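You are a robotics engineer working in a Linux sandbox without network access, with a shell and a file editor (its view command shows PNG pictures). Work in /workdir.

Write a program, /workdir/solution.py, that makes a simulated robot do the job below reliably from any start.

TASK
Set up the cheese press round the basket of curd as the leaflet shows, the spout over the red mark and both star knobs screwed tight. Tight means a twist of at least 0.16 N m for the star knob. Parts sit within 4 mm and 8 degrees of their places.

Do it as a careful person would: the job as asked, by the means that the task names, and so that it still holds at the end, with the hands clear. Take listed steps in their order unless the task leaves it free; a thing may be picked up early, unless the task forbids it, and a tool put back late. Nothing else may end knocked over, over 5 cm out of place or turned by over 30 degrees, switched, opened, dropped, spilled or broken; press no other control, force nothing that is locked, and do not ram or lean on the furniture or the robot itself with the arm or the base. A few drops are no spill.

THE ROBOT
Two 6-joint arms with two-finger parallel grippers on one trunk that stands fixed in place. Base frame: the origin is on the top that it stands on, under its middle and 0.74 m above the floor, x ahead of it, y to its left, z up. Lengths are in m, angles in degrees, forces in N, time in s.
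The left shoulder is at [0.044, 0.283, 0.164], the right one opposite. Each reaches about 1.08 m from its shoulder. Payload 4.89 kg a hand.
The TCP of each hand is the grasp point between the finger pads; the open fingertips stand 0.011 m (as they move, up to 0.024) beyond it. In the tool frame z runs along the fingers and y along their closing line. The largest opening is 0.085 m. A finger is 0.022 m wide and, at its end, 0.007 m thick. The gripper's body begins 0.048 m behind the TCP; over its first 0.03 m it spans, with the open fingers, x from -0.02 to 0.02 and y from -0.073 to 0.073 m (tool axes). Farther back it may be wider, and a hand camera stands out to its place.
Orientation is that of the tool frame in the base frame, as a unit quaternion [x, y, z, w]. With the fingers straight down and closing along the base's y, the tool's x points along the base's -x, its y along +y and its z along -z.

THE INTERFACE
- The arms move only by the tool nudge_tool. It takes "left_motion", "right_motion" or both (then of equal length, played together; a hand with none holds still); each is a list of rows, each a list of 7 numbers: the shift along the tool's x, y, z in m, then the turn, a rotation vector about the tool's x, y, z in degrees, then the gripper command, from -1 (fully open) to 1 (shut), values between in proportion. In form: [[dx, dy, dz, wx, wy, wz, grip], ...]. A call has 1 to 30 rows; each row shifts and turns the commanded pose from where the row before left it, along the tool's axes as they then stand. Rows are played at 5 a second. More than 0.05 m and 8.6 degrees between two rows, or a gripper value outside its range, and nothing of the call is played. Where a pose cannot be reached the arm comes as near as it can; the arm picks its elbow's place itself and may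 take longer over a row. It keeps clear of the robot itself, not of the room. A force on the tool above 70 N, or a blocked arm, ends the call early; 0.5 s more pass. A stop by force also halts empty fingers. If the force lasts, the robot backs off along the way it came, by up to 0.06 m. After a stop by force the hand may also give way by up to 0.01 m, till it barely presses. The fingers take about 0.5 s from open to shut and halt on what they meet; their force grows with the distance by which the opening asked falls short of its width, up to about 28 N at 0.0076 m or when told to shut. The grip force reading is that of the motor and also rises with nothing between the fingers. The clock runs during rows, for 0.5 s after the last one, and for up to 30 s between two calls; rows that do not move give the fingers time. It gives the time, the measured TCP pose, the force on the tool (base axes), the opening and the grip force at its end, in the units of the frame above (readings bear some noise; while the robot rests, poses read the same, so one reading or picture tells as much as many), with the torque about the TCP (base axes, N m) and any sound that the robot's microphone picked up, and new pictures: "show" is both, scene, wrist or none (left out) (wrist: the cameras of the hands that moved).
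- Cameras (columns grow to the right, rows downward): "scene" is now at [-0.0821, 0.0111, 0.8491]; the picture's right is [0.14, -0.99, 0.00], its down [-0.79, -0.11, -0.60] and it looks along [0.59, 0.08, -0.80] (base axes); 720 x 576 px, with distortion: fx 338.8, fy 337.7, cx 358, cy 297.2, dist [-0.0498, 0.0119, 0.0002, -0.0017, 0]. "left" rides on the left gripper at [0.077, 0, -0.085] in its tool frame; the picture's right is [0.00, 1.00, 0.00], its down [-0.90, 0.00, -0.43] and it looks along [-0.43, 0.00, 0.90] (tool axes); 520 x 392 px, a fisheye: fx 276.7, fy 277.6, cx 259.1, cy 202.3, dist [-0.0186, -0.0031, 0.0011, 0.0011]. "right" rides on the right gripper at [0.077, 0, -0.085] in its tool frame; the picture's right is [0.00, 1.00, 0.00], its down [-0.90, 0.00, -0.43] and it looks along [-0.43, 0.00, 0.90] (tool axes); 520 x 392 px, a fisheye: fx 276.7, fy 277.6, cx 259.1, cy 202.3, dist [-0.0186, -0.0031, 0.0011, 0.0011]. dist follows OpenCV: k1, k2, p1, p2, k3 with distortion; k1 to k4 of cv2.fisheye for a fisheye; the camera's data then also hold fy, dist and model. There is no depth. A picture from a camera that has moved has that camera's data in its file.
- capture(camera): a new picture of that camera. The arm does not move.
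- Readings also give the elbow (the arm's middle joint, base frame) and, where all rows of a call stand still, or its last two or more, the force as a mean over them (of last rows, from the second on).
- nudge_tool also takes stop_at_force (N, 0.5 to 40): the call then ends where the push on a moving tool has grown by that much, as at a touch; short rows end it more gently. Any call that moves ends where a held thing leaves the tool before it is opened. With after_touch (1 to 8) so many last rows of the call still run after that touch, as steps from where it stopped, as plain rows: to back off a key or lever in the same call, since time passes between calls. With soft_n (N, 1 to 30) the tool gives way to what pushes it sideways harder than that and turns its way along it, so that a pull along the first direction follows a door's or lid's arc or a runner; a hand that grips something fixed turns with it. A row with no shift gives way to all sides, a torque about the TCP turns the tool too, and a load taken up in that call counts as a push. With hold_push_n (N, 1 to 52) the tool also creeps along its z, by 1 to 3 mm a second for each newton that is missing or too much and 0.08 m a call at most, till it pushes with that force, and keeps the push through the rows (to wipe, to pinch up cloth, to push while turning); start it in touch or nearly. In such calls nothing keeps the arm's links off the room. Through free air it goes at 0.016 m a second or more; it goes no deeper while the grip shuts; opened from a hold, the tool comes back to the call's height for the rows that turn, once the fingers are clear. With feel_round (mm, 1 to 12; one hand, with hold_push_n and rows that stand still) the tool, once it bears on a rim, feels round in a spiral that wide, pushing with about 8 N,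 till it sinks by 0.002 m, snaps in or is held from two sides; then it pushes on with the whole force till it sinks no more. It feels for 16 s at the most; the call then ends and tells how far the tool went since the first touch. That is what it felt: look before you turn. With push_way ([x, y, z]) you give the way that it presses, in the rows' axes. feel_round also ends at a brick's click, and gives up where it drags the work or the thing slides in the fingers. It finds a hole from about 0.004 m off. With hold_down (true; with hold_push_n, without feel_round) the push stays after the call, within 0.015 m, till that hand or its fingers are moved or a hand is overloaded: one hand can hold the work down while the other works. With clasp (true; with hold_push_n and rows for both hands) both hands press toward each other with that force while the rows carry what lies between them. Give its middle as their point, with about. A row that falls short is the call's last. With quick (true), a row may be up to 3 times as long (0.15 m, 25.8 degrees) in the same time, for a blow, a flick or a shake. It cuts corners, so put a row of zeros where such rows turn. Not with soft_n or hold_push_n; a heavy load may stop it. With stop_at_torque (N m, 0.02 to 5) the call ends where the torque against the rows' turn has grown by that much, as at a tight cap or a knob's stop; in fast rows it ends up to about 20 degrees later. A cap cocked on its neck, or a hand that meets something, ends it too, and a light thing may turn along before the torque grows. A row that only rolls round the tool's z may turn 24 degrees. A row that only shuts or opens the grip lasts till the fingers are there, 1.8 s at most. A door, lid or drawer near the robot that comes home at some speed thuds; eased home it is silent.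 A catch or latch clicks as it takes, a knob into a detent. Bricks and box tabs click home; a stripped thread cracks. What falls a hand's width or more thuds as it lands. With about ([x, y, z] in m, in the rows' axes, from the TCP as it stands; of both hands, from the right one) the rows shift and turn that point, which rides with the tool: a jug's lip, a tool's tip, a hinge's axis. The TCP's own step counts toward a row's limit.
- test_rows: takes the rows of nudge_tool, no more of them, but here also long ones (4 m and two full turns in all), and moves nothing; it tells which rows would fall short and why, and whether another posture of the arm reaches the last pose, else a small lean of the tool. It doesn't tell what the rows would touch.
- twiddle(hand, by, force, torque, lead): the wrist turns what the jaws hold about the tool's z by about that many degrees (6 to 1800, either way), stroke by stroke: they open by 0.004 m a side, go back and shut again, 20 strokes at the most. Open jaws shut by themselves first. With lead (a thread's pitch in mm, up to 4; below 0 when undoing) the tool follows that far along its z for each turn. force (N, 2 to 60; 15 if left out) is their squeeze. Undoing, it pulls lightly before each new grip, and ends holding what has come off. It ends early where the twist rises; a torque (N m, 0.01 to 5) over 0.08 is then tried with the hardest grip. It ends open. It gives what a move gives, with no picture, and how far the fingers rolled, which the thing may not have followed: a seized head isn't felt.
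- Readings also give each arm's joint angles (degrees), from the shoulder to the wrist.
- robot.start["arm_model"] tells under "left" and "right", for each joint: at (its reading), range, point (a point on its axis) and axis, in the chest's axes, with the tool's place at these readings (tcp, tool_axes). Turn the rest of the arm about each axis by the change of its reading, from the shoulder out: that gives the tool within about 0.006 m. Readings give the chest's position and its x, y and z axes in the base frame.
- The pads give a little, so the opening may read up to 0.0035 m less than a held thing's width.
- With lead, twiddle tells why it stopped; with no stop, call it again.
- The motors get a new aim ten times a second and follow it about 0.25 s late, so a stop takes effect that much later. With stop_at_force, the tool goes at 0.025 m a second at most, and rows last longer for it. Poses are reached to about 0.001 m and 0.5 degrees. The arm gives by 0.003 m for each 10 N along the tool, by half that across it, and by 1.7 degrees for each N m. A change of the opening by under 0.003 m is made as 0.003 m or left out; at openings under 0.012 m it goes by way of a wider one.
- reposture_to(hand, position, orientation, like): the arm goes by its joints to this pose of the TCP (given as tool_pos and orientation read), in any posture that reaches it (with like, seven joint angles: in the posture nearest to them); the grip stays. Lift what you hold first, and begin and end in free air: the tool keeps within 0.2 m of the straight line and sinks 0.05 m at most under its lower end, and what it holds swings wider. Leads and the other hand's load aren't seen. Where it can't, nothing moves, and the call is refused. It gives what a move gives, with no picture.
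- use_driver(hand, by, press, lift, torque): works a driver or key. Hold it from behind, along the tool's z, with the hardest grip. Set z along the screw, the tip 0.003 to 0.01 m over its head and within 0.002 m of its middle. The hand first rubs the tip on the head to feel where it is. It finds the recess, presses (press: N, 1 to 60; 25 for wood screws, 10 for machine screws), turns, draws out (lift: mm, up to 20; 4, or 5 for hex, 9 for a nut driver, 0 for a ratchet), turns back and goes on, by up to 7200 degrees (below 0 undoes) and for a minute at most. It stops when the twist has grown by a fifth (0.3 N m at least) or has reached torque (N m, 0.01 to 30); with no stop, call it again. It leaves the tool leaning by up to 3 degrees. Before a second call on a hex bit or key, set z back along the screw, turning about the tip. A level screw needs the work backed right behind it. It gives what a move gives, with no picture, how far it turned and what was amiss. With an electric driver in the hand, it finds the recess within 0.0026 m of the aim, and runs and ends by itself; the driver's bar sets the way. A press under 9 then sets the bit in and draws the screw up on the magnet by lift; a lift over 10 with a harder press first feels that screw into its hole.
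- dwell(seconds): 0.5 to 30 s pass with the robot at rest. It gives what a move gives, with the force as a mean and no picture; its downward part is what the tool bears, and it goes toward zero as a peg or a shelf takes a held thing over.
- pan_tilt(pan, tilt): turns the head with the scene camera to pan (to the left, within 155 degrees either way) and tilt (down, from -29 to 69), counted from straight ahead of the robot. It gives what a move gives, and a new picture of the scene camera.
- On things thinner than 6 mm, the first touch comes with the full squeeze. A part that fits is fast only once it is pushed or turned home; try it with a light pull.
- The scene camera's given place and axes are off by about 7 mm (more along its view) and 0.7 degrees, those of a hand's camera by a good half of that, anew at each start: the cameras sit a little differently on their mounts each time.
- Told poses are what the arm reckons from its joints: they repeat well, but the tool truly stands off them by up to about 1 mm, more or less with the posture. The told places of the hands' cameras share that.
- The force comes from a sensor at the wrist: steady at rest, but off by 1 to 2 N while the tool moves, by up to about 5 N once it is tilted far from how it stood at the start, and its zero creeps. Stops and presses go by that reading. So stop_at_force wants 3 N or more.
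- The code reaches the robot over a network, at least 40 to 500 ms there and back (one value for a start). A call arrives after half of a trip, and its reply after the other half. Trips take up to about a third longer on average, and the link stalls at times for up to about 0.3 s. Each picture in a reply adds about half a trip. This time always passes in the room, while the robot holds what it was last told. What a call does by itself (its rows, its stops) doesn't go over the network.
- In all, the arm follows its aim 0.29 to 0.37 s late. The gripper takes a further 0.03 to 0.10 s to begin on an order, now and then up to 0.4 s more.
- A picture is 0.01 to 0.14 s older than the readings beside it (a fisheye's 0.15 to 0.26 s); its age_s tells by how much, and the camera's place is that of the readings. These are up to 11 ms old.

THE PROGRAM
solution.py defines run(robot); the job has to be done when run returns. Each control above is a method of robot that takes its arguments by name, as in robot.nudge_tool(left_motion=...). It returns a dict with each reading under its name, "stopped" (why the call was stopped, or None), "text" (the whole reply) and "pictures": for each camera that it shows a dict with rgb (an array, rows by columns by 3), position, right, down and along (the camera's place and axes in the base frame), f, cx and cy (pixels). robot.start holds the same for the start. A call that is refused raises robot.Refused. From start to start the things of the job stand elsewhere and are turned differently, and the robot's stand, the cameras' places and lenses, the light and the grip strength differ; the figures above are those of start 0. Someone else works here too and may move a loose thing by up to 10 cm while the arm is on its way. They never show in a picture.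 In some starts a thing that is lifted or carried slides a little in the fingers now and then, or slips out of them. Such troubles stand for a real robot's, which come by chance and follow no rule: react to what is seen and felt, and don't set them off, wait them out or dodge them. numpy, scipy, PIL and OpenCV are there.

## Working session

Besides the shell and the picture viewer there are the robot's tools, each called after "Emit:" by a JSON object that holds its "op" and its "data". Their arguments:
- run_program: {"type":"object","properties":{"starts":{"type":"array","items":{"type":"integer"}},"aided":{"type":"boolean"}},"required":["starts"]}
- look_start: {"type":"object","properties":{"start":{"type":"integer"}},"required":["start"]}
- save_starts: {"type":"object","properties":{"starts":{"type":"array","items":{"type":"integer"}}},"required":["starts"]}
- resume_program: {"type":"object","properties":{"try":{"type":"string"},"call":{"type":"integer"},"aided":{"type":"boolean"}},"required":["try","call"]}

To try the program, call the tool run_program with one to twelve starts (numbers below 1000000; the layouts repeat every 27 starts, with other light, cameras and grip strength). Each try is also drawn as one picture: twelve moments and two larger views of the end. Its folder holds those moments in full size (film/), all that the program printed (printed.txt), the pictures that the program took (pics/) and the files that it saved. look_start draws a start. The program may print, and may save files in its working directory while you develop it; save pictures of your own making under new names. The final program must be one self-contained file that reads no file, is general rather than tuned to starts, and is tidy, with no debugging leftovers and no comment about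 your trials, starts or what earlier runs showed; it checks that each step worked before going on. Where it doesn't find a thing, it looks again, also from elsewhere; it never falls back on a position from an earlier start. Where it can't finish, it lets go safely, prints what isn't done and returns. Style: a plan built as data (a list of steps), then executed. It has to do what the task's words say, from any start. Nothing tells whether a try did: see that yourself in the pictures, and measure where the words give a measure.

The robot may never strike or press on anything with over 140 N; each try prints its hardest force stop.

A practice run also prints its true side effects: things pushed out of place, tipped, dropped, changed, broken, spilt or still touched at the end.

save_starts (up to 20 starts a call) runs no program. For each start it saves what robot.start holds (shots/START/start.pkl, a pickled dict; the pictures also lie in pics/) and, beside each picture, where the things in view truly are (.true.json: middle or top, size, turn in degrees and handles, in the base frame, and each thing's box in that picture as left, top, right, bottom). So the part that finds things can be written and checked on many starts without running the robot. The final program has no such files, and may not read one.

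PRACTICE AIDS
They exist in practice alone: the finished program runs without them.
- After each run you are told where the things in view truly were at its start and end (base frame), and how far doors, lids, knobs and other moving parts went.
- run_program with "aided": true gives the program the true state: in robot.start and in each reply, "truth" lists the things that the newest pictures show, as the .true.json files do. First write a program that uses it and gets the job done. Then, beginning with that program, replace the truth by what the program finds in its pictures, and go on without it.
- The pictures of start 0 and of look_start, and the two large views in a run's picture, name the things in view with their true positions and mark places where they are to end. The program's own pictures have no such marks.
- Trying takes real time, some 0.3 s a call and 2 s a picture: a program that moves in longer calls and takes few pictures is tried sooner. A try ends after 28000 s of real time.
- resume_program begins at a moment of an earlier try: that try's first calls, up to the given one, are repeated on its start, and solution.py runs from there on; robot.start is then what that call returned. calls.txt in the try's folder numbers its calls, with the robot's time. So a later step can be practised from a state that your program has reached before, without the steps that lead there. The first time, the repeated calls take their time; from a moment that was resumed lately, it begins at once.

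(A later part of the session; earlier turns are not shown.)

```bash
cd /workdir; cat src/f_bench.py
```

```text
# ---------------------------------------------------------------- what stands where, and the ways between

HOVER = 0.045           # how far a hand stands back before it takes something
OVER_RODS = 0.215       # the height of a carried part's foot over the press
LOOKOUT = 0.28          # the height of a hand that looks about
BULGES = [(swing, lean, -lean, 0, 0, 0) for lean in (0, 15) for swing in (0, -15, 15)]    # detours, in joint angles
SURE = 0.65             # the quality from which a sighting is believed


@dataclass(eq=False)
class Thing:
    shape: Shape
    frame: np.ndarray

    def balls(self):
        return moved_balls(self.frame, self.shape.balls)


@dataclass
class Way:
    """How to take a loose part and put it in its place."""
    thing: Thing
    arm: Arm
    grasp: np.ndarray
    lean: float
    spin: float = 0.0
    score: float = 0.0

    @property
    def tool(self):
        return self.thing.frame @ self.grasp @ twist(turn=(self.lean, 0, 0))


def backed(tool, distance):
    return tool @ twist((0, 0, -distance))


def balls_of(things):
    return np.vstack([NO_BALLS] + [thing.balls() for thing in things if thing])


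def folded(hand):
    """The room that a parked arm takes, however it is turned."""
    return rod_of_balls(arm_base(hand), arm_base(hand) + 0.6 * UP, 0.23, 7)


def facing(hand, point, z, roll=0.0):
    """The fingers straight down over a point, the wrist rolled that far from its middle."""
    x, y = np.subtract(point[:2], arm_base(hand)[:2])
    heading = np.arctan2(y, x) + SIDE[hand] * np.arcsin(min(1.0, WRIST_OFFSET / np.hypot(x, y)))
    return pose(point[0], point[1], z, np.degrees(heading) + roll) @ DOWN


def roll_of(hand, tool):
    return wrap(yaw_of(tool @ DOWN) - yaw_of(facing(hand, tool[:2, 3], 0) @ DOWN))


def within_reach(hand, tool):
    """The pose, drawn toward the arm's base as far as it takes to reach it with a bent elbow."""
    inward = (arm_base(hand) - tool[:3, 3]) * (1, 1, 0)
    for distance in np.arange(0, np.linalg.norm(inward) - 0.55, 0.006):
        nearer = shifted(tool, inward * distance / np.linalg.norm(inward))
        joints = joints_for(hand, nearer)
        if joints is not None and joints[2] > 22:
            return nearer
    return tool


def swept(hand, poses):
    """Balls that fill the room which an arm takes at any of the poses."""
    postures = [joints for tool in poses if (joints := joints_for(hand, tool)) is not None]
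    return np.vstack([whole_arm(hand, joints) for joints in postures])


def room(hand, tool, obstacles, gap=WIDE_OPEN, load=NO_BALLS):
    """The room to spare round an arm at a tool pose; below 0 where it cannot be there."""
    joints = joints_for(hand, tool)
    if joints is None:
        return -1.0
    links = arm_balls(hand, joints)
    gripper = moved_balls(tool, np.vstack([hand_balls(round(gap, 3)), load]))
    return min(room_between(links, obstacles) - 0.008, room_between(gripper, obstacles) - 0.002,
               room_between(gripper, links[:SHOULDER_BALLS]) - 0.015)


class Bench:
    """What the robot knows of its workplace."""

    def __init__(self, robot, wanted):
        self.robot = robot
        self.arms = [Arm(robot, hand) for hand in SIDE]
        self.head = Camera(robot.start["pictures"]["scene"])
        self.working = None         # the arm for which the other has made way
        self.press = self.leaflet = self.leaflet_home = None
        self.wanted = wanted        # shape and x on the press of the parts still to be put
        self.loose = []             # parts that have been seen and are not yet on the press
        self.stack = []             # parts on the press, with frames counted from the press's
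        self.clues = []             # where parts were before they went missing

    def other(self, arm):
        return self.arms[1 - self.arms.index(arm)]

    def stacked(self):
        return moved_balls(self.press.frame, balls_of(self.stack))

    def furniture(self):
        """What is in an arm's way everywhere."""
        return np.vstack([HEAD_POST, balls_of([self.press, self.leaflet])])

    def obstacles(self, but=None):
        return np.vstack([self.furniture(), self.stacked(), balls_of(thing for thing in self.loose if thing is not but)])

    def seat_of(self, shape, x):
        """A part's place in the press's frame: on a rod, or in line with the part below it."""
        middle = self.stack[-1].frame[:2, 3] if shape in (BASKET, DISC, BLOCK) and self.stack else (x, 0)
        return pose(*middle, PARTS[shape].seat)

    # ------------------------------------------------------------ moving about

    def route(self, arm, goal, alone=False):
        """Poses that lead clear of everything to the goal, or None. Alone, the other arm does not count."""
        obstacles = np.vstack([self.obstacles(), NO_BALLS if alone else self.other(arm).balls() + (0, 0, 0, 0.015)])

        def spare(tool):
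            return room(arm.hand, tool, obstacles, arm.gap, arm.load)

        start, least = arm.tool, spare(goal)
        if least < 0 or not arm.elbow_up():
            return None
        for margin, height, bulge in product((0.015, 0.003), (0.0, 0.26, 0.31, 0.37, 0.45), BULGES):
            if height == 0 and (apart(start, goal) > 0.12 or any(bulge)):
                continue
            rise, drop = (within_reach(arm.hand, at_height(end, max(height, end[2, 3]))) for end in (start, goal))
            first, last = (joints_for(arm.hand, tool) for tool in (rise, drop))
            if first is None or last is None:
                continue
            middle = (first + last) / 2 + bulge
            across = sweep(arm.hand, first, middle) + sweep(arm.hand, middle, last)
            poses = line(start, rise, 0.03) + across + line(drop, goal, 0.03)
            needed = max(-0.5, min(margin, spare(start) - 0.003, least - 0.003))
            lowest = min(rise[2, 3], drop[2, 3], LOOKOUT) - 0.01
            if all(tool[2, 3] > lowest for tool in across) and all(spare(tool) > needed for tool in poses):
                return in_rows(start, poses)
        return None

    def reach(self, arm, *goals):
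        """Goes to the first of the goals to which there is a clear way, and tells whether there was one."""
        self.take_turn(arm)
        poses = next(filter(None, (self.route(arm, goal) for goal in goals)), None)
        if poses:
            arm.follow(poses)
        return bool(poses)

    def travel(self, arm, *goals):
        """Goes to the first of the goals to which there is a clear way, if need be after the other arm has left it."""
        if self.reach(arm, *goals):
            return
        poses = next(filter(None, (self.route(arm, goal, alone=True) for goal in goals)), None)
        if poses:
            self.park(self.other(arm), swept(arm.hand, poses))
        if not self.reach(arm, *goals):
            raise Setback(f"the {arm.hand} arm finds no clear way")

    def beat(self, arm, z):
        """Tool poses along the press and the boards beside it."""
        return [facing(arm.hand, spot, z) for spot in apply(self.press.frame, [(x, 0, 0) for x in np.arange(-0.4, 0.41, 0.05)])]

    def take_turn(self, arm):
        """Has the other arm make way."""
        if self.working is not arm:
            beat = [within_reach(arm.hand, tool) for z in (0.05, 0.3) for tool in self.beat(arm, z)[::2]]
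            if self.other(arm).elbow_up():
                self.park(self.other(arm), swept(arm.hand, beat))
            if not arm.elbow_up():
                self.park(arm, self.other(arm).balls())
            self.working = arm

    def park(self, arm, busy):
        """Folds an arm up high, away from the balls busy and from where the leaflet stands or has to go."""
        base, spots = arm_base(arm.hand), []
        now = np.degrees(np.arctan2(*(arm.tool[:3, 3] - base)[1::-1]))
        stands = np.vstack([self.furniture(), balls_of([self.leaflet_home])])
        for swing, radius, z in product(range(-100, 101, 10), (0.3, 0.4), (0.45, 0.6)):
            tool = facing(arm.hand, apply(pose(*base, now + swing), (radius, 0, 0)), z)
            joints = joints_for(arm.hand, tool)
            if joints is not None and abs(joints[0]) < 75:
                clear = min(room_between(whole_arm(arm.hand, joints), busy) / 0.15,
                            room(arm.hand, tool, stands) / 0.025, 1.0)
                spots.append((clear - 0.001 * abs(swing) - 0.1 * (z - radius), tool))
        for _, tool in sorted(spots, key=lambda spot: -spot[0]):
            if poses := self.route(arm, tool):
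                return arm.follow(poses)
            if not arm.elbow_up() and self.may_refold(arm, tool) and arm.refold(tool):
                return

    def may_refold(self, arm, goal):
        """Whether an arm meets nothing while its joints turn evenly to the elbow-up posture for the goal."""
        obstacles = np.vstack([self.obstacles(), self.other(arm).balls()])
        return all(room_between(whole_arm(arm.hand, joints), obstacles) > 0
                   for joints in np.linspace(arm.joints, joints_for(arm.hand, goal), 40))

    def lookouts(self, arm, point, z=LOOKOUT, rolls=(0, 45, -45, 90, -90)):
        """Poses from which a hand's camera sees a point: over it, else nearer to the press."""
        return [within_reach(arm.hand, facing(arm.hand, (1 - share) * point[:2] + share * self.press.frame[:2, 3], z, roll))
                for share in (0, 0.25, 0.5, 0.75) for roll in rolls]

    # ------------------------------------------------------------ choosing a hand and a grasp

    def best_way(self, shape, x, alone=False):
        """The roomiest way to bring a loose part to x on the press, or None. Alone, the other parts do not count."""
        part, target = PARTS[shape], self.press.frame @ self.seat_of(shape, x)
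        rods = moved_balls(self.press.frame, PRESS.balls[PRESS.balls[:, 2] > 0.05]) if part.entry < ROD_TOP else NO_BALLS
        round_seat = np.vstack([HEAD_POST, balls_of([self.leaflet]), rods])

        @lru_cache(maxsize=None)
        def at_seat(hand, rounded):
            tool = target @ np.reshape(rounded, (4, 4))
            spare = min(room(hand, raised(tool, lift), round_seat, part.opening) for lift in (0, OVER_RODS - part.seat))
            return min(spare, 0.02) - 2e-5 * abs(roll_of(hand, tool) - part.roll) * (spare > 0)

        ways = []
        for thing, arm in product((thing for thing in self.loose if thing.shape is shape), self.arms):
            round_thing = np.vstack([self.furniture() if alone else self.obstacles(but=thing), folded(self.other(arm).hand)])
            for grasp in part.grasps:
                for lean in part.leans:
                    way = Way(thing, arm, grasp, lean)
                    spare = min(room(arm.hand, backed(way.tool, back), round_thing, part.opening) for back in (0, HOVER))
                    if spare > 0:
                        seat, way.spin = max((at_seat(arm.hand, tuple((pose(yaw=spin) @ grasp).round(5).flat)), spin)
                                             for spin in part.spins)
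                        way.score = (min(spare, 0.02) + seat - 0.001 * abs(lean) - 1e-5 * abs(roll_of(arm.hand, way.tool))
                                     + 0.015 * (arm is self.working and not alone))
                        if seat > 0:
                            ways.append(way)
                        break
        return max(ways, key=lambda way: way.score, default=None)

    # ------------------------------------------------------------ keeping track of things

    def head_view(self, reply=None):
        picture = (reply or self.robot.capture(camera="scene"))["pictures"]["scene"]
        return View(self.head, picture, np.vstack([arm.balls() for arm in self.arms]))

    def seek_press(self, view, play=STANDING):
        """The press near where it was, and turned much as it was: the pan may hide its mark."""
        frame = at_height(upright(find(view, PRESS, self.press.frame[:2, 3], 0.13, play)[0].frame), TABLE_TOP)
        return frame @ pose(yaw=180 * (frame[:3, 0] @ self.press.frame[:3, 0] < 0))

    def refit_press(self, views, screens=NO_BALLS):
        """Measures the press anew, for it may have been nudged."""
        screens = np.vstack([screens, self.stacked(), balls_of([self.leaflet])])
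        seen = fit(PRESS, self.press.frame, views, 0.005, screens=screens)
        if seen.quality < 0.5:
            seen = fit(PRESS, self.seek_press(views[-1]), views[-1:], 0.005, screens=screens)
        if seen.quality < 0.5:
            raise Setback("the press is not to be seen")
        self.press.frame = at_height(upright(seen.frame), TABLE_TOP)

    def missing(self):
        return Counter(shape for shape, _ in self.wanted) - Counter(thing.shape for thing in self.loose)

    def lose(self, thing):
        self.loose.remove(thing)
        self.clues.append(thing.frame[:3, 3])

    def note(self, view, middle, radius):
        """Strikes off the loose parts that are gone, and looks round a point for those that are missing."""
        for thing in list(self.loose):
            seen = fit(thing.shape, thing.frame, [view], 0.008, screens=self.obstacles(but=thing))
            if seen.shown > 0.7 and (seen.quality < 0.5 or apart(seen.frame, thing.frame) > 0.015):
                self.lose(thing)
        found = [(seen.quality, Thing(shape, upright(seen.frame))) for shape in self.missing()
                 for seen in find(view, shape, middle, radius) if seen.quality > SURE and seen.shown > 0.6 and seen.whole]
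        for _, new in sorted(found, key=lambda item: -item[0]):
            if new.shape in self.missing() and room_between(new.balls(), self.obstacles()) > -0.008:
                self.loose.append(new)
```

```bash
cd /workdir; cat src/g_steps.py; cat dev/debug.py
```

```text
# ---------------------------------------------------------------- finding things

HEAD_TURNS = ((0, 55), (-35, 50), (35, 50), (0, 68), (-70, 55), (70, 55))


def find_press(bench):
    """Finds the press and the leaflet with the head camera, then measures them with a hand's."""
    for turn in (None,) + HEAD_TURNS:
        view = bench.head_view(bench.robot.pan_tilt(pan=turn[0], tilt=turn[1]) if turn else None)
        press = find(view, PRESS, (0.45, 0), 0.65, UNCALIBRATED)[0]
        leaflet = find(view, LEAFLET, press.frame[:2, 3], 0.5, UNCALIBRATED, 8)[0]
        if press.quality > SURE and leaflet.quality > 0.56:
            break
    else:
        raise Setback("the press and its leaflet are not to be seen")
    bench.press = Thing(PRESS, at_height(upright(press.frame), TABLE_TOP))
    bench.leaflet = bench.leaflet_home = Thing(LEAFLET, at_height(upright(leaflet.frame), TABLE_TOP))

    def ease(arm):
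        fixed = np.vstack([HEAD_POST, bench.leaflet.balls(), folded(bench.other(arm).hand)])
        return sum(room(arm.hand, tool, fixed, 0.04) > 0 for tool in bench.beat(arm, 0.1))

    calibrate(bench, max(bench.arms, key=ease))
    fit(PRESS, bench.press.frame, [view], 0.025, FIXED, calibrate=True)
    bench.leaflet.frame = at_height(upright(fit(LEAFLET, bench.leaflet.frame, [view], 0.025).frame), TABLE_TOP)


def calibrate(bench, arm):
    """Finds out how a hand's camera sits on its mount, from pictures of the press taken from all round."""
    if arm.calibrated:
        return
    views = []
    for x, z, roll in ((0, 0.27, 0), (0, 0.27, -90), (0.06, 0.35, -90), (0, 0.35, 0), (-0.06, 0.35, 90), (0, 0.27, 90)):
        goals = [within_reach(arm.hand, facing(arm.hand, apply(bench.press.frame, (x, y, 0)), z, roll)) for y in (0, -0.05)]
        if bench.reach(arm, *goals):
            views.append(arm.look())
    if len(views) < 3:
        raise Setback(f"the {arm.hand} hand cannot look at the press")
    arm.camera.mount = np.eye(4)
    seen = fit(PRESS, bench.seek_press(views[0], UNCALIBRATED), views, 0.012, calibrate=True,
               screens=np.vstack([bench.stacked(), bench.leaflet.balls()]))
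    if seen.quality < 0.55:
        raise Setback(f"the {arm.hand} hand does not see the press clearly")
    bench.press.frame, arm.calibrated = at_height(upright(seen.frame), TABLE_TOP), True


def find_parts(bench, shape=None):
    """Looks for the missing parts, or one of a shape: where they were last, beside the press, then all round it."""
    spots = bench.clues[::-1] + list(apply(bench.press.frame, [
        (x, y, 0) for y in (0, 0.12, -0.12) for x in (-0.27, 0.27, -0.42, 0.42, 0)]))
    bench.clues = []
    for spot, rolls in product(spots, ((0, 45, -45), (90, -90, 135, -135))):
        if not bench.missing() or any(thing.shape is shape for thing in bench.loose):
            return
        for arm in sorted(bench.arms, key=lambda arm: arm is not bench.working):
            goals = [goal for goal in bench.lookouts(arm, spot, rolls=rolls) if np.hypot(*(goal[:2, 3] - spot[:2])) < 0.2]
            if any(room(arm.hand, goal, bench.furniture()) > 0 for goal in goals):
                calibrate(bench, arm)
                if bench.reach(arm, *goals):
                    bench.note(arm.look(), spot, 0.21)
                    break
    if bench.missing() and not any(thing.shape is shape for thing in bench.loose):
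        raise Setback("no " + ", no ".join(shape.name for shape in bench.missing()) + " is to be seen")


# ---------------------------------------------------------------- the leaflet

PINCH_OPENING = 0.05
PULLS = 3       # in so many pulls at most the leaflet is slid from one stand to another


def next_pull(bench, start, goal):
    """The arm, its pose in the leaflet's frame, and the stand nearest to the goal that one pull reaches; or None."""
    stands = [start] + line(start, goal, 0.04)
    around = [np.vstack([HEAD_POST, balls_of([bench.press] + bench.loose), bench.stacked(), Thing(LEAFLET, stand).balls()])
              for stand in stands]
    pulls = []
    for arm, x, pitch, flip in product(bench.arms, np.arange(-0.18, 0.19, 0.06), (0, -30, 30, -45, 45), (0, 180)):
        grasp = twist(LEAFLET_RIDGE + (x, 0, 0), (-30, 0, 0)) @ pose(yaw=flip) @ DOWN @ twist((0, 0, 0.002), (0, pitch, 0))
        spares = list(takewhile(lambda spare: spare > 0, (
            min(room(arm.hand, backed(stand @ grasp, back), balls, PINCH_OPENING) for back in (0, HOVER))
            for stand, balls in zip(stands, around))))
        if len(spares) > 1:
            ease = min(*spares, 0.01) - 0.02 * abs(x) - 1e-4 * abs(pitch) + 0.01 * (arm is bench.working)
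            pulls.append((len(spares) + ease, arm, grasp, stands[len(spares) - 1]))
    return max(pulls, key=lambda pull: pull[0])[1:] if pulls else None


def can_slide(bench, start, goal):
    for _ in range(PULLS):
        pull = next_pull(bench, start, goal)
        if pull is None:
            break
        start = pull[2]
        if apart(start, goal) < 0.001:
            return True
    return False


def measure_leaflet(bench):
    view = bench.head_view()
    seen = fit(LEAFLET, bench.leaflet.frame, [view], 0.015, screens=HEAD_POST)
    if seen.quality < 0.5:
        seen = find(view, LEAFLET, bench.leaflet.frame[:2, 3], 0.3, count=8)[0]
    if seen.quality < 0.5:
        raise Setback("the leaflet is not to be seen")
    bench.leaflet = Thing(LEAFLET, at_height(upright(seen.frame), TABLE_TOP))


def pull_leaflet(bench, arm, grasp, goal):
    """Pinches the leaflet by its top edge and slides it over the table."""
    arm.jaws(PINCH_OPENING)
    bench.travel(arm, backed(bench.leaflet.frame @ grasp, HOVER))
    measure_leaflet(bench)
    arm.move(backed(bench.leaflet.frame @ grasp, HOVER))
    try:
        if arm.feel(bench.leaflet.frame @ grasp, step=0.005):
            raise Setback("the fingers met the leaflet's edge")
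        arm.jaws(0)
        if not 0.0005 < arm.gap < 0.012:
            raise Setback("the fingers missed the leaflet")
        arm.feel(goal @ grasp, force=10, step=0.005)
        bench.leaflet = Thing(LEAFLET, at_height(upright(arm.tool @ inverse(grasp)), TABLE_TOP))
    finally:
        arm.jaws(PINCH_OPENING)
        arm.move(backed(arm.tool, HOVER))
    measure_leaflet(bench)


def slide_leaflet(bench, goal):
    for pulls in range(PULLS + 2):
        if apart(bench.leaflet.frame, goal) < 0.02 and abs(wrap(yaw_of(bench.leaflet.frame) - yaw_of(goal))) < 8:
            return
        pull = pulls <= PULLS and next_pull(bench, bench.leaflet.frame, goal)
        if not pull:
            raise Setback("the leaflet cannot be brought to where it should stand")
        pull_leaflet(bench, *pull)


def make_room(bench):
    """Slides the leaflet toward the robot's middle, if it keeps an arm from a part or from its place."""
    def ease(leaflet):
        now, bench.leaflet = bench.leaflet, leaflet
        ways = [bench.best_way(shape, x, alone=True) for shape, x in bench.wanted if shape not in bench.missing()]
        bench.leaflet = now
        return min((way.score if way else -1 for way in ways), default=0)

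    if ease(bench.leaflet) > -1:
        return
    start = bench.leaflet.frame
    inward = np.sign(inverse(start)[0, 3])
    others = np.vstack([HEAD_POST, balls_of([bench.press] + bench.loose)])
    stands = []
    for distance in np.arange(0.04, 0.45, 0.04):
        leaflet = Thing(LEAFLET, start @ pose(inward * distance))
        if room_between(leaflet.balls(), others) < 0.01 or abs(inverse(leaflet.frame)[0, 3]) > max(0.1, abs(inverse(start)[0, 3])):
            break
        stands.append((ease(leaflet) - 0.02 * distance, leaflet.frame))
    goals = (frame for score, frame in sorted(stands, key=lambda stand: -stand[0])
             if score > -1 and can_slide(bench, start, frame) and can_slide(bench, frame, start))
    goal = next(goals, None)
    if goal is not None:
        slide_leaflet(bench, goal)


def return_leaflet(bench):
    if bench.leaflet:
        slide_leaflet(bench, bench.leaflet_home.frame)


# ---------------------------------------------------------------- taking a part

def choose(bench, shape, x):
    find_parts(bench, shape)
    way = bench.best_way(shape, x)
    if way is None:
        make_room(bench)
        way = bench.best_way(shape, x)
    if way is None:
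        for thing in [thing for thing in bench.loose if thing.shape is shape]:
            bench.lose(thing)
        raise Setback(f"the {shape.name} cannot be reached")
    return way


def measure(bench, thing, views, error):
    """Measures a loose part anew, and makes sure that it still stands where it stood."""
    screens, guess = bench.obstacles(but=thing), thing.frame
    shape = PARTS[thing.shape].near if error < 0.005 else thing.shape
    if len(views) > 1:
        ray = apply(guess, (0, 0, thing.shape.rims[0][0, 2])) - views[0].frame[:3, 3]
        guesses = [shifted(guess, ray * (rest - guess[2, 3]) / ray[2]) for rest in shape.rests]
        guess = max((fit(shape, guess, views, error, STANDING, screens) for guess in guesses), key=lambda seen: seen.quality).frame
        free = fit(shape, guess, views, error, ANY_HEIGHT, screens).frame
        guess = free if abs(free[2, 3] - guess[2, 3]) > 0.003 else guess
    seen = fit(shape, guess, views, error, STANDING, screens)
    if seen.quality < 0.6 or apart(seen.frame, guess) > 1.5 * error or not (seen.whole or error < 0.01):
        bench.lose(thing)
        raise Setback(f"the {thing.shape.name} is not where it was")
    thing.frame = at_height(upright(seen.frame), guess[2, 3])


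def take(bench, way):
    """Comes down on a part, looking on the way, and lifts it."""
    arm, thing, part = way.arm, way.thing, PARTS[way.thing.shape]
    arm.jaws(part.opening)
    bench.travel(arm, *(within_reach(arm.hand, raised(way.tool, lift)) for lift in (0.15, 0.11, 0.2)),
                 *bench.lookouts(arm, thing.frame[:3, 3]))
    views = [arm.look()]
    bench.note(views[0], thing.frame[:3, 3], 0.14)
    if thing not in bench.loose:
        raise Setback(f"the {thing.shape.name} is not where it was")
    measure(bench, thing, views, 0.01)
    bench.travel(arm, backed(way.tool, HOVER))
    measure(bench, thing, views + [arm.look()], 0.006)
    arm.move(backed(way.tool, HOVER - 0.01))
    try:
        if arm.feel(way.tool, step=0.004):
            raise Setback(f"the fingers met something over the {thing.shape.name}")
        measure(bench, thing, [arm.look()], 0.002)
        arm.jaws(0)
        if abs(arm.gap - part.width) > 0.0025:
            raise Setback(f"the fingers did not close well on the {thing.shape.name}")
    except Setback:
        arm.jaws(part.opening)
        arm.move(backed(arm.tool, HOVER))
        raise
    along = apply(inverse(arm.tool), way.tool[:3, 3]) * (1, 0, 1)
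    arm.held = Thing(thing.shape, twist(along) @ inverse(way.grasp))
    bench.loose.remove(thing)
    arm.move(backed(arm.tool, HOVER), 0.008)


def put_back(bench, way):
    """Stands what a hand still holds where it was taken from."""
    arm, part = way.arm, PARTS[way.thing.shape]
    if arm.gap > part.width / 2:
        tool = way.thing.frame @ twist(turn=turn_between(way.thing.frame, way.tool @ arm.held.frame)) @ inverse(arm.held.frame)
        bench.travel(arm, backed(tool, HOVER))
        arm.feel(backed(tool, -0.003))
        arm.jaws(part.opening)
        bench.loose.append(way.thing)
    else:
        bench.clues += [way.thing.frame[:3, 3], arm.tool[:3, 3]]
    arm.held = None
    arm.move(backed(arm.tool, HOVER))


# ---------------------------------------------------------------- putting a part in its place

def sight_in(bench, arm, views):
    """Measures the press, and how the part sits in the fingers."""
    held = arm.held
    if arm.gap < PARTS[held.shape].width / 2:
        raise Setback(f"the {held.shape.name} slipped out of the fingers")
    guess = arm.tool @ held.frame
    gripped, slipped = (fit(PARTS[held.shape].near, guess, views[-1:], error, play, pivot=arm.tool)
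                        for error, play in ((0.002, GRIPPED), (0.008, SLIPPED)))
    seen = slipped if slipped.quality > gripped.quality + 0.06 else gripped
    if seen.quality < 0.45:
        raise Setback(f"the {held.shape.name} is not to be seen in the fingers")
    held.frame = inverse(arm.tool) @ seen.frame
    views[-1].screens = np.vstack([views[-1].screens, moved_balls(arm.tool, arm.load) + (0, 0, 0, 0.003)])
    bench.refit_press(views)


def misses(part):
    """Where to try a part that does not go in: rings round the place where it should."""
    return [(0.0, 0.0)] * 2 + [part.slack * reach * np.array([np.cos(angle), np.sin(angle)])
                               for reach, count in ((1.3, 6), (2.6, 10)) for angle in np.arange(count) * 2 * np.pi / count]


def insert(bench, way, x):
    """Carries the held part over its place and lowers it by feel till it sits there."""
    arm, part = way.arm, PARTS[way.thing.shape]

    def tool_for(z, miss=(0, 0), spin=0):
        seat = bench.seat_of(part.shape, x) @ pose(*miss, 0, way.spin + spin)
        return at_height(bench.press.frame @ seat, z) @ inverse(arm.held.frame)

    def foot():
        return (arm.tool @ arm.held.frame)[2, 3]

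    side = -90 * np.sign(roll_of(arm.hand, tool_for(OVER_RODS)))
    bench.travel(arm, *(tool_for(OVER_RODS + 0.02, spin=spin) for spin in (side, side / 2, 0)), tool_for(OVER_RODS))
    views = [arm.look()]
    sight_in(bench, arm, views)
    bench.travel(arm, tool_for(OVER_RODS))
    try:
        for miss in misses(part):
            if arm.feel(tool_for(part.entry + 0.008), force=6, step=0.005):
                raise Setback(f"the {part.shape.name} met something over its place")
            sight_in(bench, arm, views + [arm.look()])
            arm.settle(tool_for(part.entry + 0.004, miss), 0.6 * part.slack)
            arm.feel(tool_for(part.seat - part.overtravel, miss))
            if part.seat + 0.002 < foot() < part.entry - 0.005:
                arm.feel(tool_for(part.seat - part.overtravel, miss), force=8)
            if abs(foot() - part.seat) < 0.002 and (part.shape is not KNOB or start_thread(arm)):
                return
            views = []
            arm.move(raised(arm.tool, max(part.entry + 0.008 - foot(), 0.002)), 0.005)
        raise Setback(f"the {part.shape.name} does not go in")
    except Setback:
        arm.move(raised(arm.tool, OVER_RODS - foot()), 0.01)
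        raise


def start_thread(arm):
    """Turns a knob that bears on its rod under a light push, and tells whether it then holds against a pull."""
    knob, roll = upright(arm.tool @ arm.held.frame), roll_of(arm.hand, arm.tool)
    turned = [knob @ pose(yaw=-angle) @ inverse(arm.held.frame) for angle in np.arange(8, roll + 160, 8)]
    arm.play(turned, hold_push_n=4)
    arm.rest()
    height = arm.tool[2, 3]
    if arm.feel(raised(arm.tool, 0.007), force=5, step=0.001) and arm.tool[2, 3] < height + 0.0055:
        arm.move(at_height(arm.tool, height + 0.001))
        return True
    arm.move(raised(arm.tool, 0.004))
    arm.follow([at_height(tool, arm.tool[2, 3]) for tool in turned[::-1]])
    return False


def check_seat(bench, arm, part, expected):
    """Looks whether a part sits where it was put, and gives its frame on the press."""
    for turn in (0, 60, -60):
        if turn and not bench.reach(arm, raised(arm.tool @ pose(yaw=turn), 0.02)):
            continue
        view = arm.look()
        bench.refit_press([view], moved_balls(bench.press.frame @ expected, part.shape.balls))
        seen = fit(part.seated, bench.press.frame @ expected, [view], 0.003, screens=bench.press.balls())
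        frame = upright(inverse(bench.press.frame) @ seen.frame)
        askew = len(part.spins) < 3 and abs(wrap(yaw_of(frame) - yaw_of(expected))) > 5
        if seen.quality > 0.5 and seen.whole and apart(frame, expected) < 0.0035 and not askew:
            return frame
    bench.loose.append(Thing(part.shape, bench.press.frame @ (frame if seen.quality > 0.5 else expected)))
    raise Setback(f"the {part.shape.name} does not sit in its place")


def put(bench, shape, x):
    """Takes a part of that shape and puts it at x on the press."""
    way = choose(bench, shape, x)
    arm, part = way.arm, PARTS[shape]
    calibrate(bench, arm)
    try:
        take(bench, way)
        insert(bench, way, x)
    except Setback:
        if arm.held:
            put_back(bench, way)
        raise
    spin = yaw_of(inverse(bench.press.frame) @ arm.tool @ arm.held.frame) if shape is KNOB else way.spin
    arm.held = None
    arm.jaws(part.opening)
    arm.move(at_height(arm.tool, max(arm.tool[2, 3] + 0.04, 0.235)), 0.012)
    bench.stack.append(Thing(shape, check_seat(bench, arm, part, bench.seat_of(shape, x) @ pose(yaw=spin))))
    bench.wanted.remove((shape, x))


# ---------------------------------------------------------------- the star knobs

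THREAD_LEAD = 1.5       # mm a turn
TIGHT = 0.26            # N m, well over the 0.16 asked for
KNOB_TRAVEL = 0.009


def straddle(bench, x):
    """Brings open fingers down beside two flats of the knob on a rod."""
    knob = next(thing for thing in bench.stack if thing.shape is KNOB and thing.frame[0, 3] * x > 0)
    part = PARTS[KNOB]

    def grasps(arm):
        return sorted((bench.press.frame @ knob.frame @ grasp for grasp in part.grasps), key=lambda tool: abs(roll_of(arm.hand, tool)))

    arm = max(bench.arms, key=lambda arm: (room(arm.hand, grasps(arm)[0], bench.leaflet.balls()) > 0, arm is bench.working))
    calibrate(bench, arm)
    arm.jaws(part.opening)
    bench.travel(arm, *(backed(tool, HOVER) for tool in grasps(arm)))
    view = arm.look()
    bench.refit_press([view])
    seen = max((fit(KNOB, bench.press.frame @ pose(x, 0, knob.frame[2, 3], yaw), [view], 0.003) for yaw in KNOB.turns),
               key=lambda seen: seen.quality)
    if seen.quality < 0.5:
        raise Setback("the star knob is not to be seen on its rod")
    knob.frame = pose(x, 0, knob.frame[2, 3], yaw_of(inverse(bench.press.frame) @ seen.frame))
    arm.move(backed(grasps(arm)[0], HOVER - 0.01))
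    if arm.feel(backed(grasps(arm)[0], -0.001), step=0.004):
        arm.move(backed(arm.tool, HOVER))
        raise Setback("the fingers met the star knob's top")
    return arm, knob


def screw_down(bench, x):
    """Runs a knob down its rod till the twist rises."""
    arm, knob = straddle(bench, x)
    for _ in range(5):
        arm.read(bench.robot.twiddle(hand=arm.hand, by=900, lead=THREAD_LEAD, torque=TIGHT))
        if arm.reply["stopped"]:
            break
    reason = arm.reply["stopped"]
    knob.frame = at_height(knob.frame, max(arm.tool[2, 3] - PARTS[KNOB].grasps[0][2, 3], ROD_TOP - KNOB_TRAVEL))
    arm.jaws(PARTS[KNOB].opening)
    arm.move(backed(arm.tool, HOVER))
    if "twist" not in (reason or ""):
        raise Setback(f"the star knob did not run down ({reason or 'its twist did not rise'})")


def tighten(bench, x):
    """Turns a knob in small steps till the wrist feels that it is tight."""
    arm, _ = straddle(bench, x)
    arm.rest()
    zero = arm.moment[2]
    arm.jaws(0)
    gripped = abs(arm.gap - PARTS[KNOB].width) < 0.004
    for _ in range(40 * gripped):
        arm.rest()
        if arm.moment[2] - zero > TIGHT:
            break
        arm.play([arm.tool @ pose(yaw=2)])
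    twisted = arm.moment[2] - zero
    arm.jaws(PARTS[KNOB].opening)
    arm.move(backed(arm.tool, HOVER))
    if not gripped or twisted < TIGHT:
        raise Setback("the star knob is not tight")


def withdraw(bench):
    """Takes the hand that worked last away from the press."""
    if bench.working and not bench.working.held:
        bench.park(bench.working, np.vstack([bench.press.balls(), bench.other(bench.working).balls()]))


# ---------------------------------------------------------------- the plan

@dataclass
class Step:
    aim: str
    action: object
    arguments: tuple = ()
    tries: int = 3
    always: bool = False    # tidying up, which is done even when the job cannot be finished


PLAN = [
    Step("find the press", find_press),
    Step("find the parts", find_parts),
    Step("make room for the arms", make_room),
    Step("whey pan into the recess, its spout over the red mark", put, (PAN, 0), 10),
    Step("curd basket onto the pan", put, (BASKET, 0), 10),
    Step("pressing disc into the basket", put, (DISC, 0), 10),
    Step("pressing block over the disc's peg", put, (BLOCK, 0), 10),
    Step("cross bar over both rods", put, (BAR, 0), 10),
    *(Step(f"{nth} thrust collar onto its rod", put, (COLLAR, x), 10) for nth, x in zip(("first", "second"), RODS)),
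    *(Step(f"{nth} star knob onto its rod", put, (KNOB, x), 10) for nth, x in zip(("first", "second"), RODS)),
    *(Step(f"{nth} star knob screwed down", screw_down, (x,)) for nth, x in zip(("first", "second"), RODS)),
    *(Step(f"{nth} star knob tight", tighten, (x,)) for nth, x in zip(("first", "second"), RODS)),
    Step("leaflet back in its place", return_leaflet, always=True),
    Step("hands clear", withdraw, always=True),
]


def carry_out(bench, step):
    """Tries a step till it has worked, and tells whether it did."""
    for _ in range(step.tries):
        try:
            step.action(bench, *step.arguments)
            return True
        except (Setback, bench.robot.Refused) as setback:
            print(f"{step.aim}: {setback}")
    return False


def run(robot):
    bench = Bench(robot, [step.arguments for step in PLAN if step.action is put])
    undone = []
    for step in PLAN:
        if (undone and not step.always) or not carry_out(bench, step):
            undone.append(step.aim)
    print("Not done: " + "; ".join(undone) if undone else "The press is set up.")


# ======== DEBUG
import pickle as _pk, time as _tm, functools as _ft, traceback as _tb
np.set_printoptions(legacy='1.25',precision=4,suppress=True,linewidth=200)
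_G={'t':0,'n':0,'bench':None}
def _d(F): return '(%.4f,%.4f,%.4f,y%.1f,t%.1f)'%(*F[:3,3],yaw_of(F),min(tilt_of(F),180-tilt_of(F)))
def _log(*a): print('[%d %.0f]'%(_G['n'],_G['t']),*a,flush=True)
_fit=fit; _find=find; _depth=[0]
def find(view,shape,*a,**k):
    _depth[0]+=1
    try: r=_find(view,shape,*a,**k)
    finally: _depth[0]-=1
    _log('    find',shape.name,[_d(s.frame)+'q%.2f s%.2f'%(s.quality,s.shown) for s in r[:3] if s.quality>.45]); return r
def fit(shape,guess,views,error,*a,**k):
    r=_fit(shape,guess,views,error,*a,**k)
    if not _depth[0]:
        _log('    fit',shape.name,len(views),_d(r.frame),'d',np.round((r.frame-guess)[:3,3]*1000,1),'q%.2f s%.2f'%(r.quality,r.shown),'' if r.whole else 'NOSPOUT',
             ('mount',np.round(views[0].camera.mount[:3,3]*1000,1),np.round(turn_between(np.eye(4),views[0].camera.mount),2)) if k.get('calibrate') else '')
        _pk.dump(dict(n=_G['n'],shape=shape.name,guess=guess,frame=r.frame,error=error,a=a,k=k,views=[getattr(v,'id',None) for v in views],mount=views[0].camera.mount,q=r.quality),open('fits.pkl','ab'))
    return r
_vi=View.__init__; _vn=[0]
def _vinit(self,camera,picture,screens=NO_BALLS):
    _vi(self,camera,picture,screens); self.id=_vn[0]; _vn[0]+=1
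    p={k:v for k,v in picture.items() if k!='rgb'}; p['jpg']=cv2.imencode('.png',picture['rgb'])[1]
    _pk.dump(dict(id=self.id,n=_G['n'],picture=p,screens=screens),open('views.pkl','ab'))
View.__init__=_vinit
_note=Bench.note
def _n(self,*a):
    _depth[0]+=1
    try: _note(self,*a)
    finally: _depth[0]-=1
    _log('   loose',' '.join('%s(%.0f,%.0f,%.0f)'%(t.shape.name.split()[-1],*t.frame[:3,3]*1000) for t in self.loose))
Bench.note=_n
class _R:
    def __init__(s,r): s._r=r; s.start=r.start; s.Refused=r.Refused
    def __getattr__(s,name):
        def f(**k):
            r=getattr(s._r,name)(**k); _G['n']+=1; _G['t']=r.get('time',_G['t'])
            h=k.get('hand') or ('left' if 'left_motion' in k else 'right' if 'right_motion' in k else None)
            rows=k.get(f'{h}_motion')
            _pk.dump((_G['n'],name,k,{a:b for a,b in r.items() if a not in('pictures','truth')}),open('calls.pkl','ab'))
            if h and (r['stopped'] or r.get('heard') or name!='nudge_tool' or 'stop_at_force' in k or 'hold_push_n' in k or (len(rows) in(1,3) and 'show' not in k and rows[0][:6]==rows[-1][:6] and max(map(abs,rows[0][:6]))<1e-9)):
                _log('  ',h[0],name[:5],len(rows or []),{a:b for a,b in k.items() if a in('stop_at_force','hold_push_n','by')} or '',r[h+'_tool_pos'],'F',r[h+'_wrist_force'],'Mz',r[h+'_moment'][2],'gap',r[h+'_finger_gap'],('TOUCH' if 'changed by as much' in (r['stopped'] or '') else r['stopped'] or ''),r.get('heard',''),r.get('fingers rolled',''))
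            if r.get('truth') and r.get('pictures'):
                for t in [t for t in r['truth'] if 'shirt' not in t['name'] and 'tub' not in t['name']]:
                    key=(t['name'],tuple(t['centre']),t.get('tilt'))
                    if key not in _G.setdefault('seen',set()): _G['seen'].add(key); _log('      T',t['name'],t['centre'],t.get('yaw'),t.get('tilt'),t.get('foot_top_z'))
            return r
        return f
def _wrap(name):
    fn=globals()[name]
    @_ft.wraps(fn)
    def g(*a,**k):
        _log('>',name,*[(f'{x.arm.hand} {x.thing.shape.name} {_d(x.tool)} lean {x.lean} spin {x.spin} score {x.score:.3f}' if isinstance(x,Way) else x.hand if isinstance(x,Arm) else _d(x) if isinstance(x,np.ndarray) else x.aim if isinstance(x,Step) else '') for x in a[1:]])
        return fn(*a,**k)
    globals()[name]=g
for _x in ('carry_out','take','insert','put_back','slide_leaflet','check_seat','start_thread'): _wrap(_x)
_co=carry_out
def carry_out(bench,step):
    _G['bench']=bench
    _pk.dump(dict(n=_G['n'],aim=step.aim,mounts=[a.camera.mount for a in bench.arms]+[bench.head.mount],cal=[a.calibrated for a in bench.arms],working=bench.working and bench.working.hand,
        things={k:(lambda v:[(t.shape.name,t.frame) for t in v] if isinstance(v,list) else v and (v.shape.name,v.frame))(getattr(bench,k)) for k in('press','leaflet','leaflet_home','loose','stack')}),open('states.pkl','ab'))
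    return _co(bench,step)
_mv=Arm.move; _st=Arm.settle; _in=[0]
def _m(self,goal,*a):
    b=(self.tool-goal)[:3,3]*1000; _mv(self,goal,*a)
    if _in[0]: _log('      settle',np.round(b,1),'->',np.round((self.tool-goal)[:3,3]*1000,1),np.round(turn_between(goal,self.tool),2))
def _s(self,*a,**k):
    _in[0]=1
    try: _st(self,*a,**k)
    finally: _in[0]=0
Arm.move=_m; Arm.settle=_s
_park=Bench.park
def _p(self,arm,busy):
    _park(self,arm,busy); _log('   parked',arm.hand,_d(arm.tool),arm.joints)
Bench.park=_p
_run=run
def run(robot):
    t0=_tm.time()
    try: _run(_R(robot))
    except Exception: _tb.print_exc(file=__import__('sys').stdout)
    _log('real %.0f cpu %.0f'%(_tm.time()-t0,_tm.process_time()))
```

```bash
cd /workdir; ls runs | tail -12; ls runs/021_start3 runs/021_start3/film; ls dev; cat dev/ed.py; cat dev/z8.py; cat dev/rv.py; cat dev/z1.py
```

```text
017_start19
018_start19
019_start1
020_start0
020_start1
020_start9
021_start0
021_start1
021_start2
021_start25
021_start3
021_start4
runs/021_start3:
calls.pkl
calls.txt
film
film.png
fits.pkl
pics
printed.txt
solution.py
states.pkl
views.pkl

runs/021_start3/film:
00_0s.png
01_31s.png
02_90s.png
03_126s.png
04_180s.png
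05_255s.png
06_396s.png
07_543s.png
08_669s.png
09_786s.png
10_1070s.png
11_1208s.png
P19.pkl
a.txt
ba.py
cam.py
d1.py
d2.py
d3.py
d4.py
debug.py
e1.py
e10.py
e11.py
e12.py
e13.py
e2.py
e3.py
e4.py
e5.py
e6.py
e7.py
e8.py
e9.py
ed.py
kin.py
lib0.py
lib1.py
m1.py
meas.py
mock.py
p1.py
p2.py
rv.py
show.py
t1.py
t10.py
t2.py
t3.py
t4.py
t5.py
t6.py
t7.py
t8.py
t9.py
v0.py
v1.py
v2.py
v3.py
v4.py
v5.py
z1.py
z10.py
z2.py
z3.py
z4.py
z5.py
z6.py
z7.py
z8.py
z9.py
def sub(p,*pairs):
    p='/workdir/'+p; s=open(p).read()
    for a,b in pairs:
        assert a in s,(p,a)
        s=s.replace(a,b)
    open(p,'w').write(s)
def between(p,a,b,new):
    p='/workdir/'+p; s=open(p).read(); i=s.index(a); j=s.index(b,i) if b else len(s)
    open(p,'w').write(s[:i]+new+s[j:])
exec(open('z7.py').read().split("if __name__=='__main__':\n  N=")[0])
N=GREY
NEAR={'collar':Shape('c',[ring(.0129,.018,N,32,FAR_SIDE),ring(.0125,0,N,32,NEAR_SIDE),ring(.0055,.018,N,16)],[],NO_BALLS,any_ground=True),
'knob':Shape('c',[ring(.0189,.024,N,48,lobes=.0017),ring(.0189,.0135,N,48,NEAR_SIDE,lobes=.0017)],[],NO_BALLS,any_ground=True),
'disc':Shape('c',[ring(.04,.012,N,48,FAR_SIDE),ring(.0394,.012,N,48,NEAR_SIDE),ring(.0394,.001,N,48,NEAR_SIDE),ring(.0095,.046,N,24,FAR_SIDE)],[],NO_BALLS,any_ground=True),
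'block':Shape('c',[ring(.0202,.05,N,32,FAR_SIDE),ring(.0192,0,N,24,NEAR_SIDE),ring(.0106,.05,N,24)],BLOCK.flanks,NO_BALLS,any_ground=True),
'bar':replace(BAR,any_ground=True),'basket':replace(BASKET,any_ground=True),'pan':PAN}
if __name__=='__main__':
 for rn in sys.argv[1:]:
  R=Run(rn); seen=set(); last=-99;k=0
  for f in R.fits:
    if 'pivot' in f['k'] and f['n'] not in seen:
        seen.add(f['n']); v=R.view(f['views'][-1],f['mount']); T=f['k']['pivot']; name=[n for n in NEAR if n in f['shape']][0]
        if f['n']>last+12: G=inverse(T)@f['guess']; k=0; print(); print(rn,f['n'],name,end=' ')
        last=f['n']; k+=1
        if k>3: continue
        r=fit(NEAR[name],T@G,[v],.002,GRIPPED,pivot=T); H=inverse(T)@r.frame; c=inverse(T)@v.told
        print('cam',(c[:3,3]*1000).round(1),'d',((H-G)[:3,3]*1000).round(1),'q%.2f'%r.quality,end=' | ')
import sys
exec(open('/workdir/dev/v0.py').read())
for f in ('e_arm','f_bench','g_steps'): exec(compile(open(f'/workdir/src/{f}.py').read(),f,'exec'))
import glob
SH={s.name:s for s in (PRESS,LEAFLET,PAN,BASKET,DISC,PEG,BLOCK,BORE,BAR,COLLAR,KNOB)}
def loadall(p):
    o=[]
    with open(p,'rb') as f:
        while True:
            try: o.append(pickle.load(f))
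            except EOFError: return o
class Run:
    def __init__(s,n):
        s.dir=glob.glob('/workdir/runs/%03d_start%s'%(int(str(n).split('.')[0]),(str(n).split('.')+['*'])[1]))[0]; s.views={v['id']:v for v in loadall(s.dir+'/views.pkl')}; s.fits=loadall(s.dir+'/fits.pkl')
    def view(s,i,mount=None):
        v=s.views[i]; p=dict(v['picture']); p['rgb']=cv2.imdecode(p['jpg'],1); c=Camera(p)
        if mount is None: mount=next((f['mount'] for f in s.fits if i in f['views']),np.eye(4))
        c.mount=mount; s_=v['screens']; return View(c,p,np.delete(s_,range(3,8),0) if len(s_)==len(hand_balls(.05)) else s_)
    def at(s,n,shape=None): return [f for f in s.fits if f['n']==n and (shape is None or shape in f['shape'])]
    def pic(s,f,sc=2,which=-1):
        v=s.view(f['views'][which],f['mount']); im=overlay(v,[(SH[f['shape']],f['frame'])],sc); cv2.putText(im,'%d %s q%.2f'%(f['n'],f['shape'],f['q']),(10,25),0,.7,(255,255,0),2); return im
if __name__=='__main__':
    R=Run(sys.argv[1]); ims=[]
    for a in sys.argv[2:]:
        n,_,sh=a.partition(':'); fs=R.at(int(n),sh or None)
        if fs: ims.append(R.pic(fs[-1] if sh else fs[0],2 if len(sys.argv)<7 else 1))
        else: ims+=[R.view(i).rgb.astype(np.uint8) for i,v in R.views.items() if v['n']==int(n)]
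    save('/workdir/m.png',ims,2 if len(ims)<5 else 3)
exec(open('rv.py').read().split("if __name__")[0])
def crop(R,f,s=4,n=80,z=.03,ov=True):
    v=R.view(f['views'][-1],f['mount']); im=overlay(v,[(SH[f['shape']],f['frame'])] if ov else [],s); c=(v.pixels(apply(f['frame'],[[0,0,z]]))[0]*s).astype(int); im=np.pad(im,((n*s,n*s),(n*s,n*s),(0,0)))
    im=cv2.resize(im[c[1]:c[1]+2*n*s,c[0]:c[0]+2*n*s],(520,520),interpolation=cv2.INTER_AREA); cv2.putText(im,'%d q%.2f'%(f['n'],f['q']),(10,25),0,.7,(255,255,0),2); return im
if __name__=='__main__':
    ims=[]
    for a in sys.argv[1:]:
        r,n,sh=a.split(':')[:3]; R=Run(r); fs=R.at(int(n),sh); f=fs[int(a.split(':')[3]) if a.count(':')>2 else 0]
        ims.append(crop(R,f,n=int(SH[f['shape']].balls[:,:2].max()*2000+50)))
    save('/workdir/m.png',ims,3)
```

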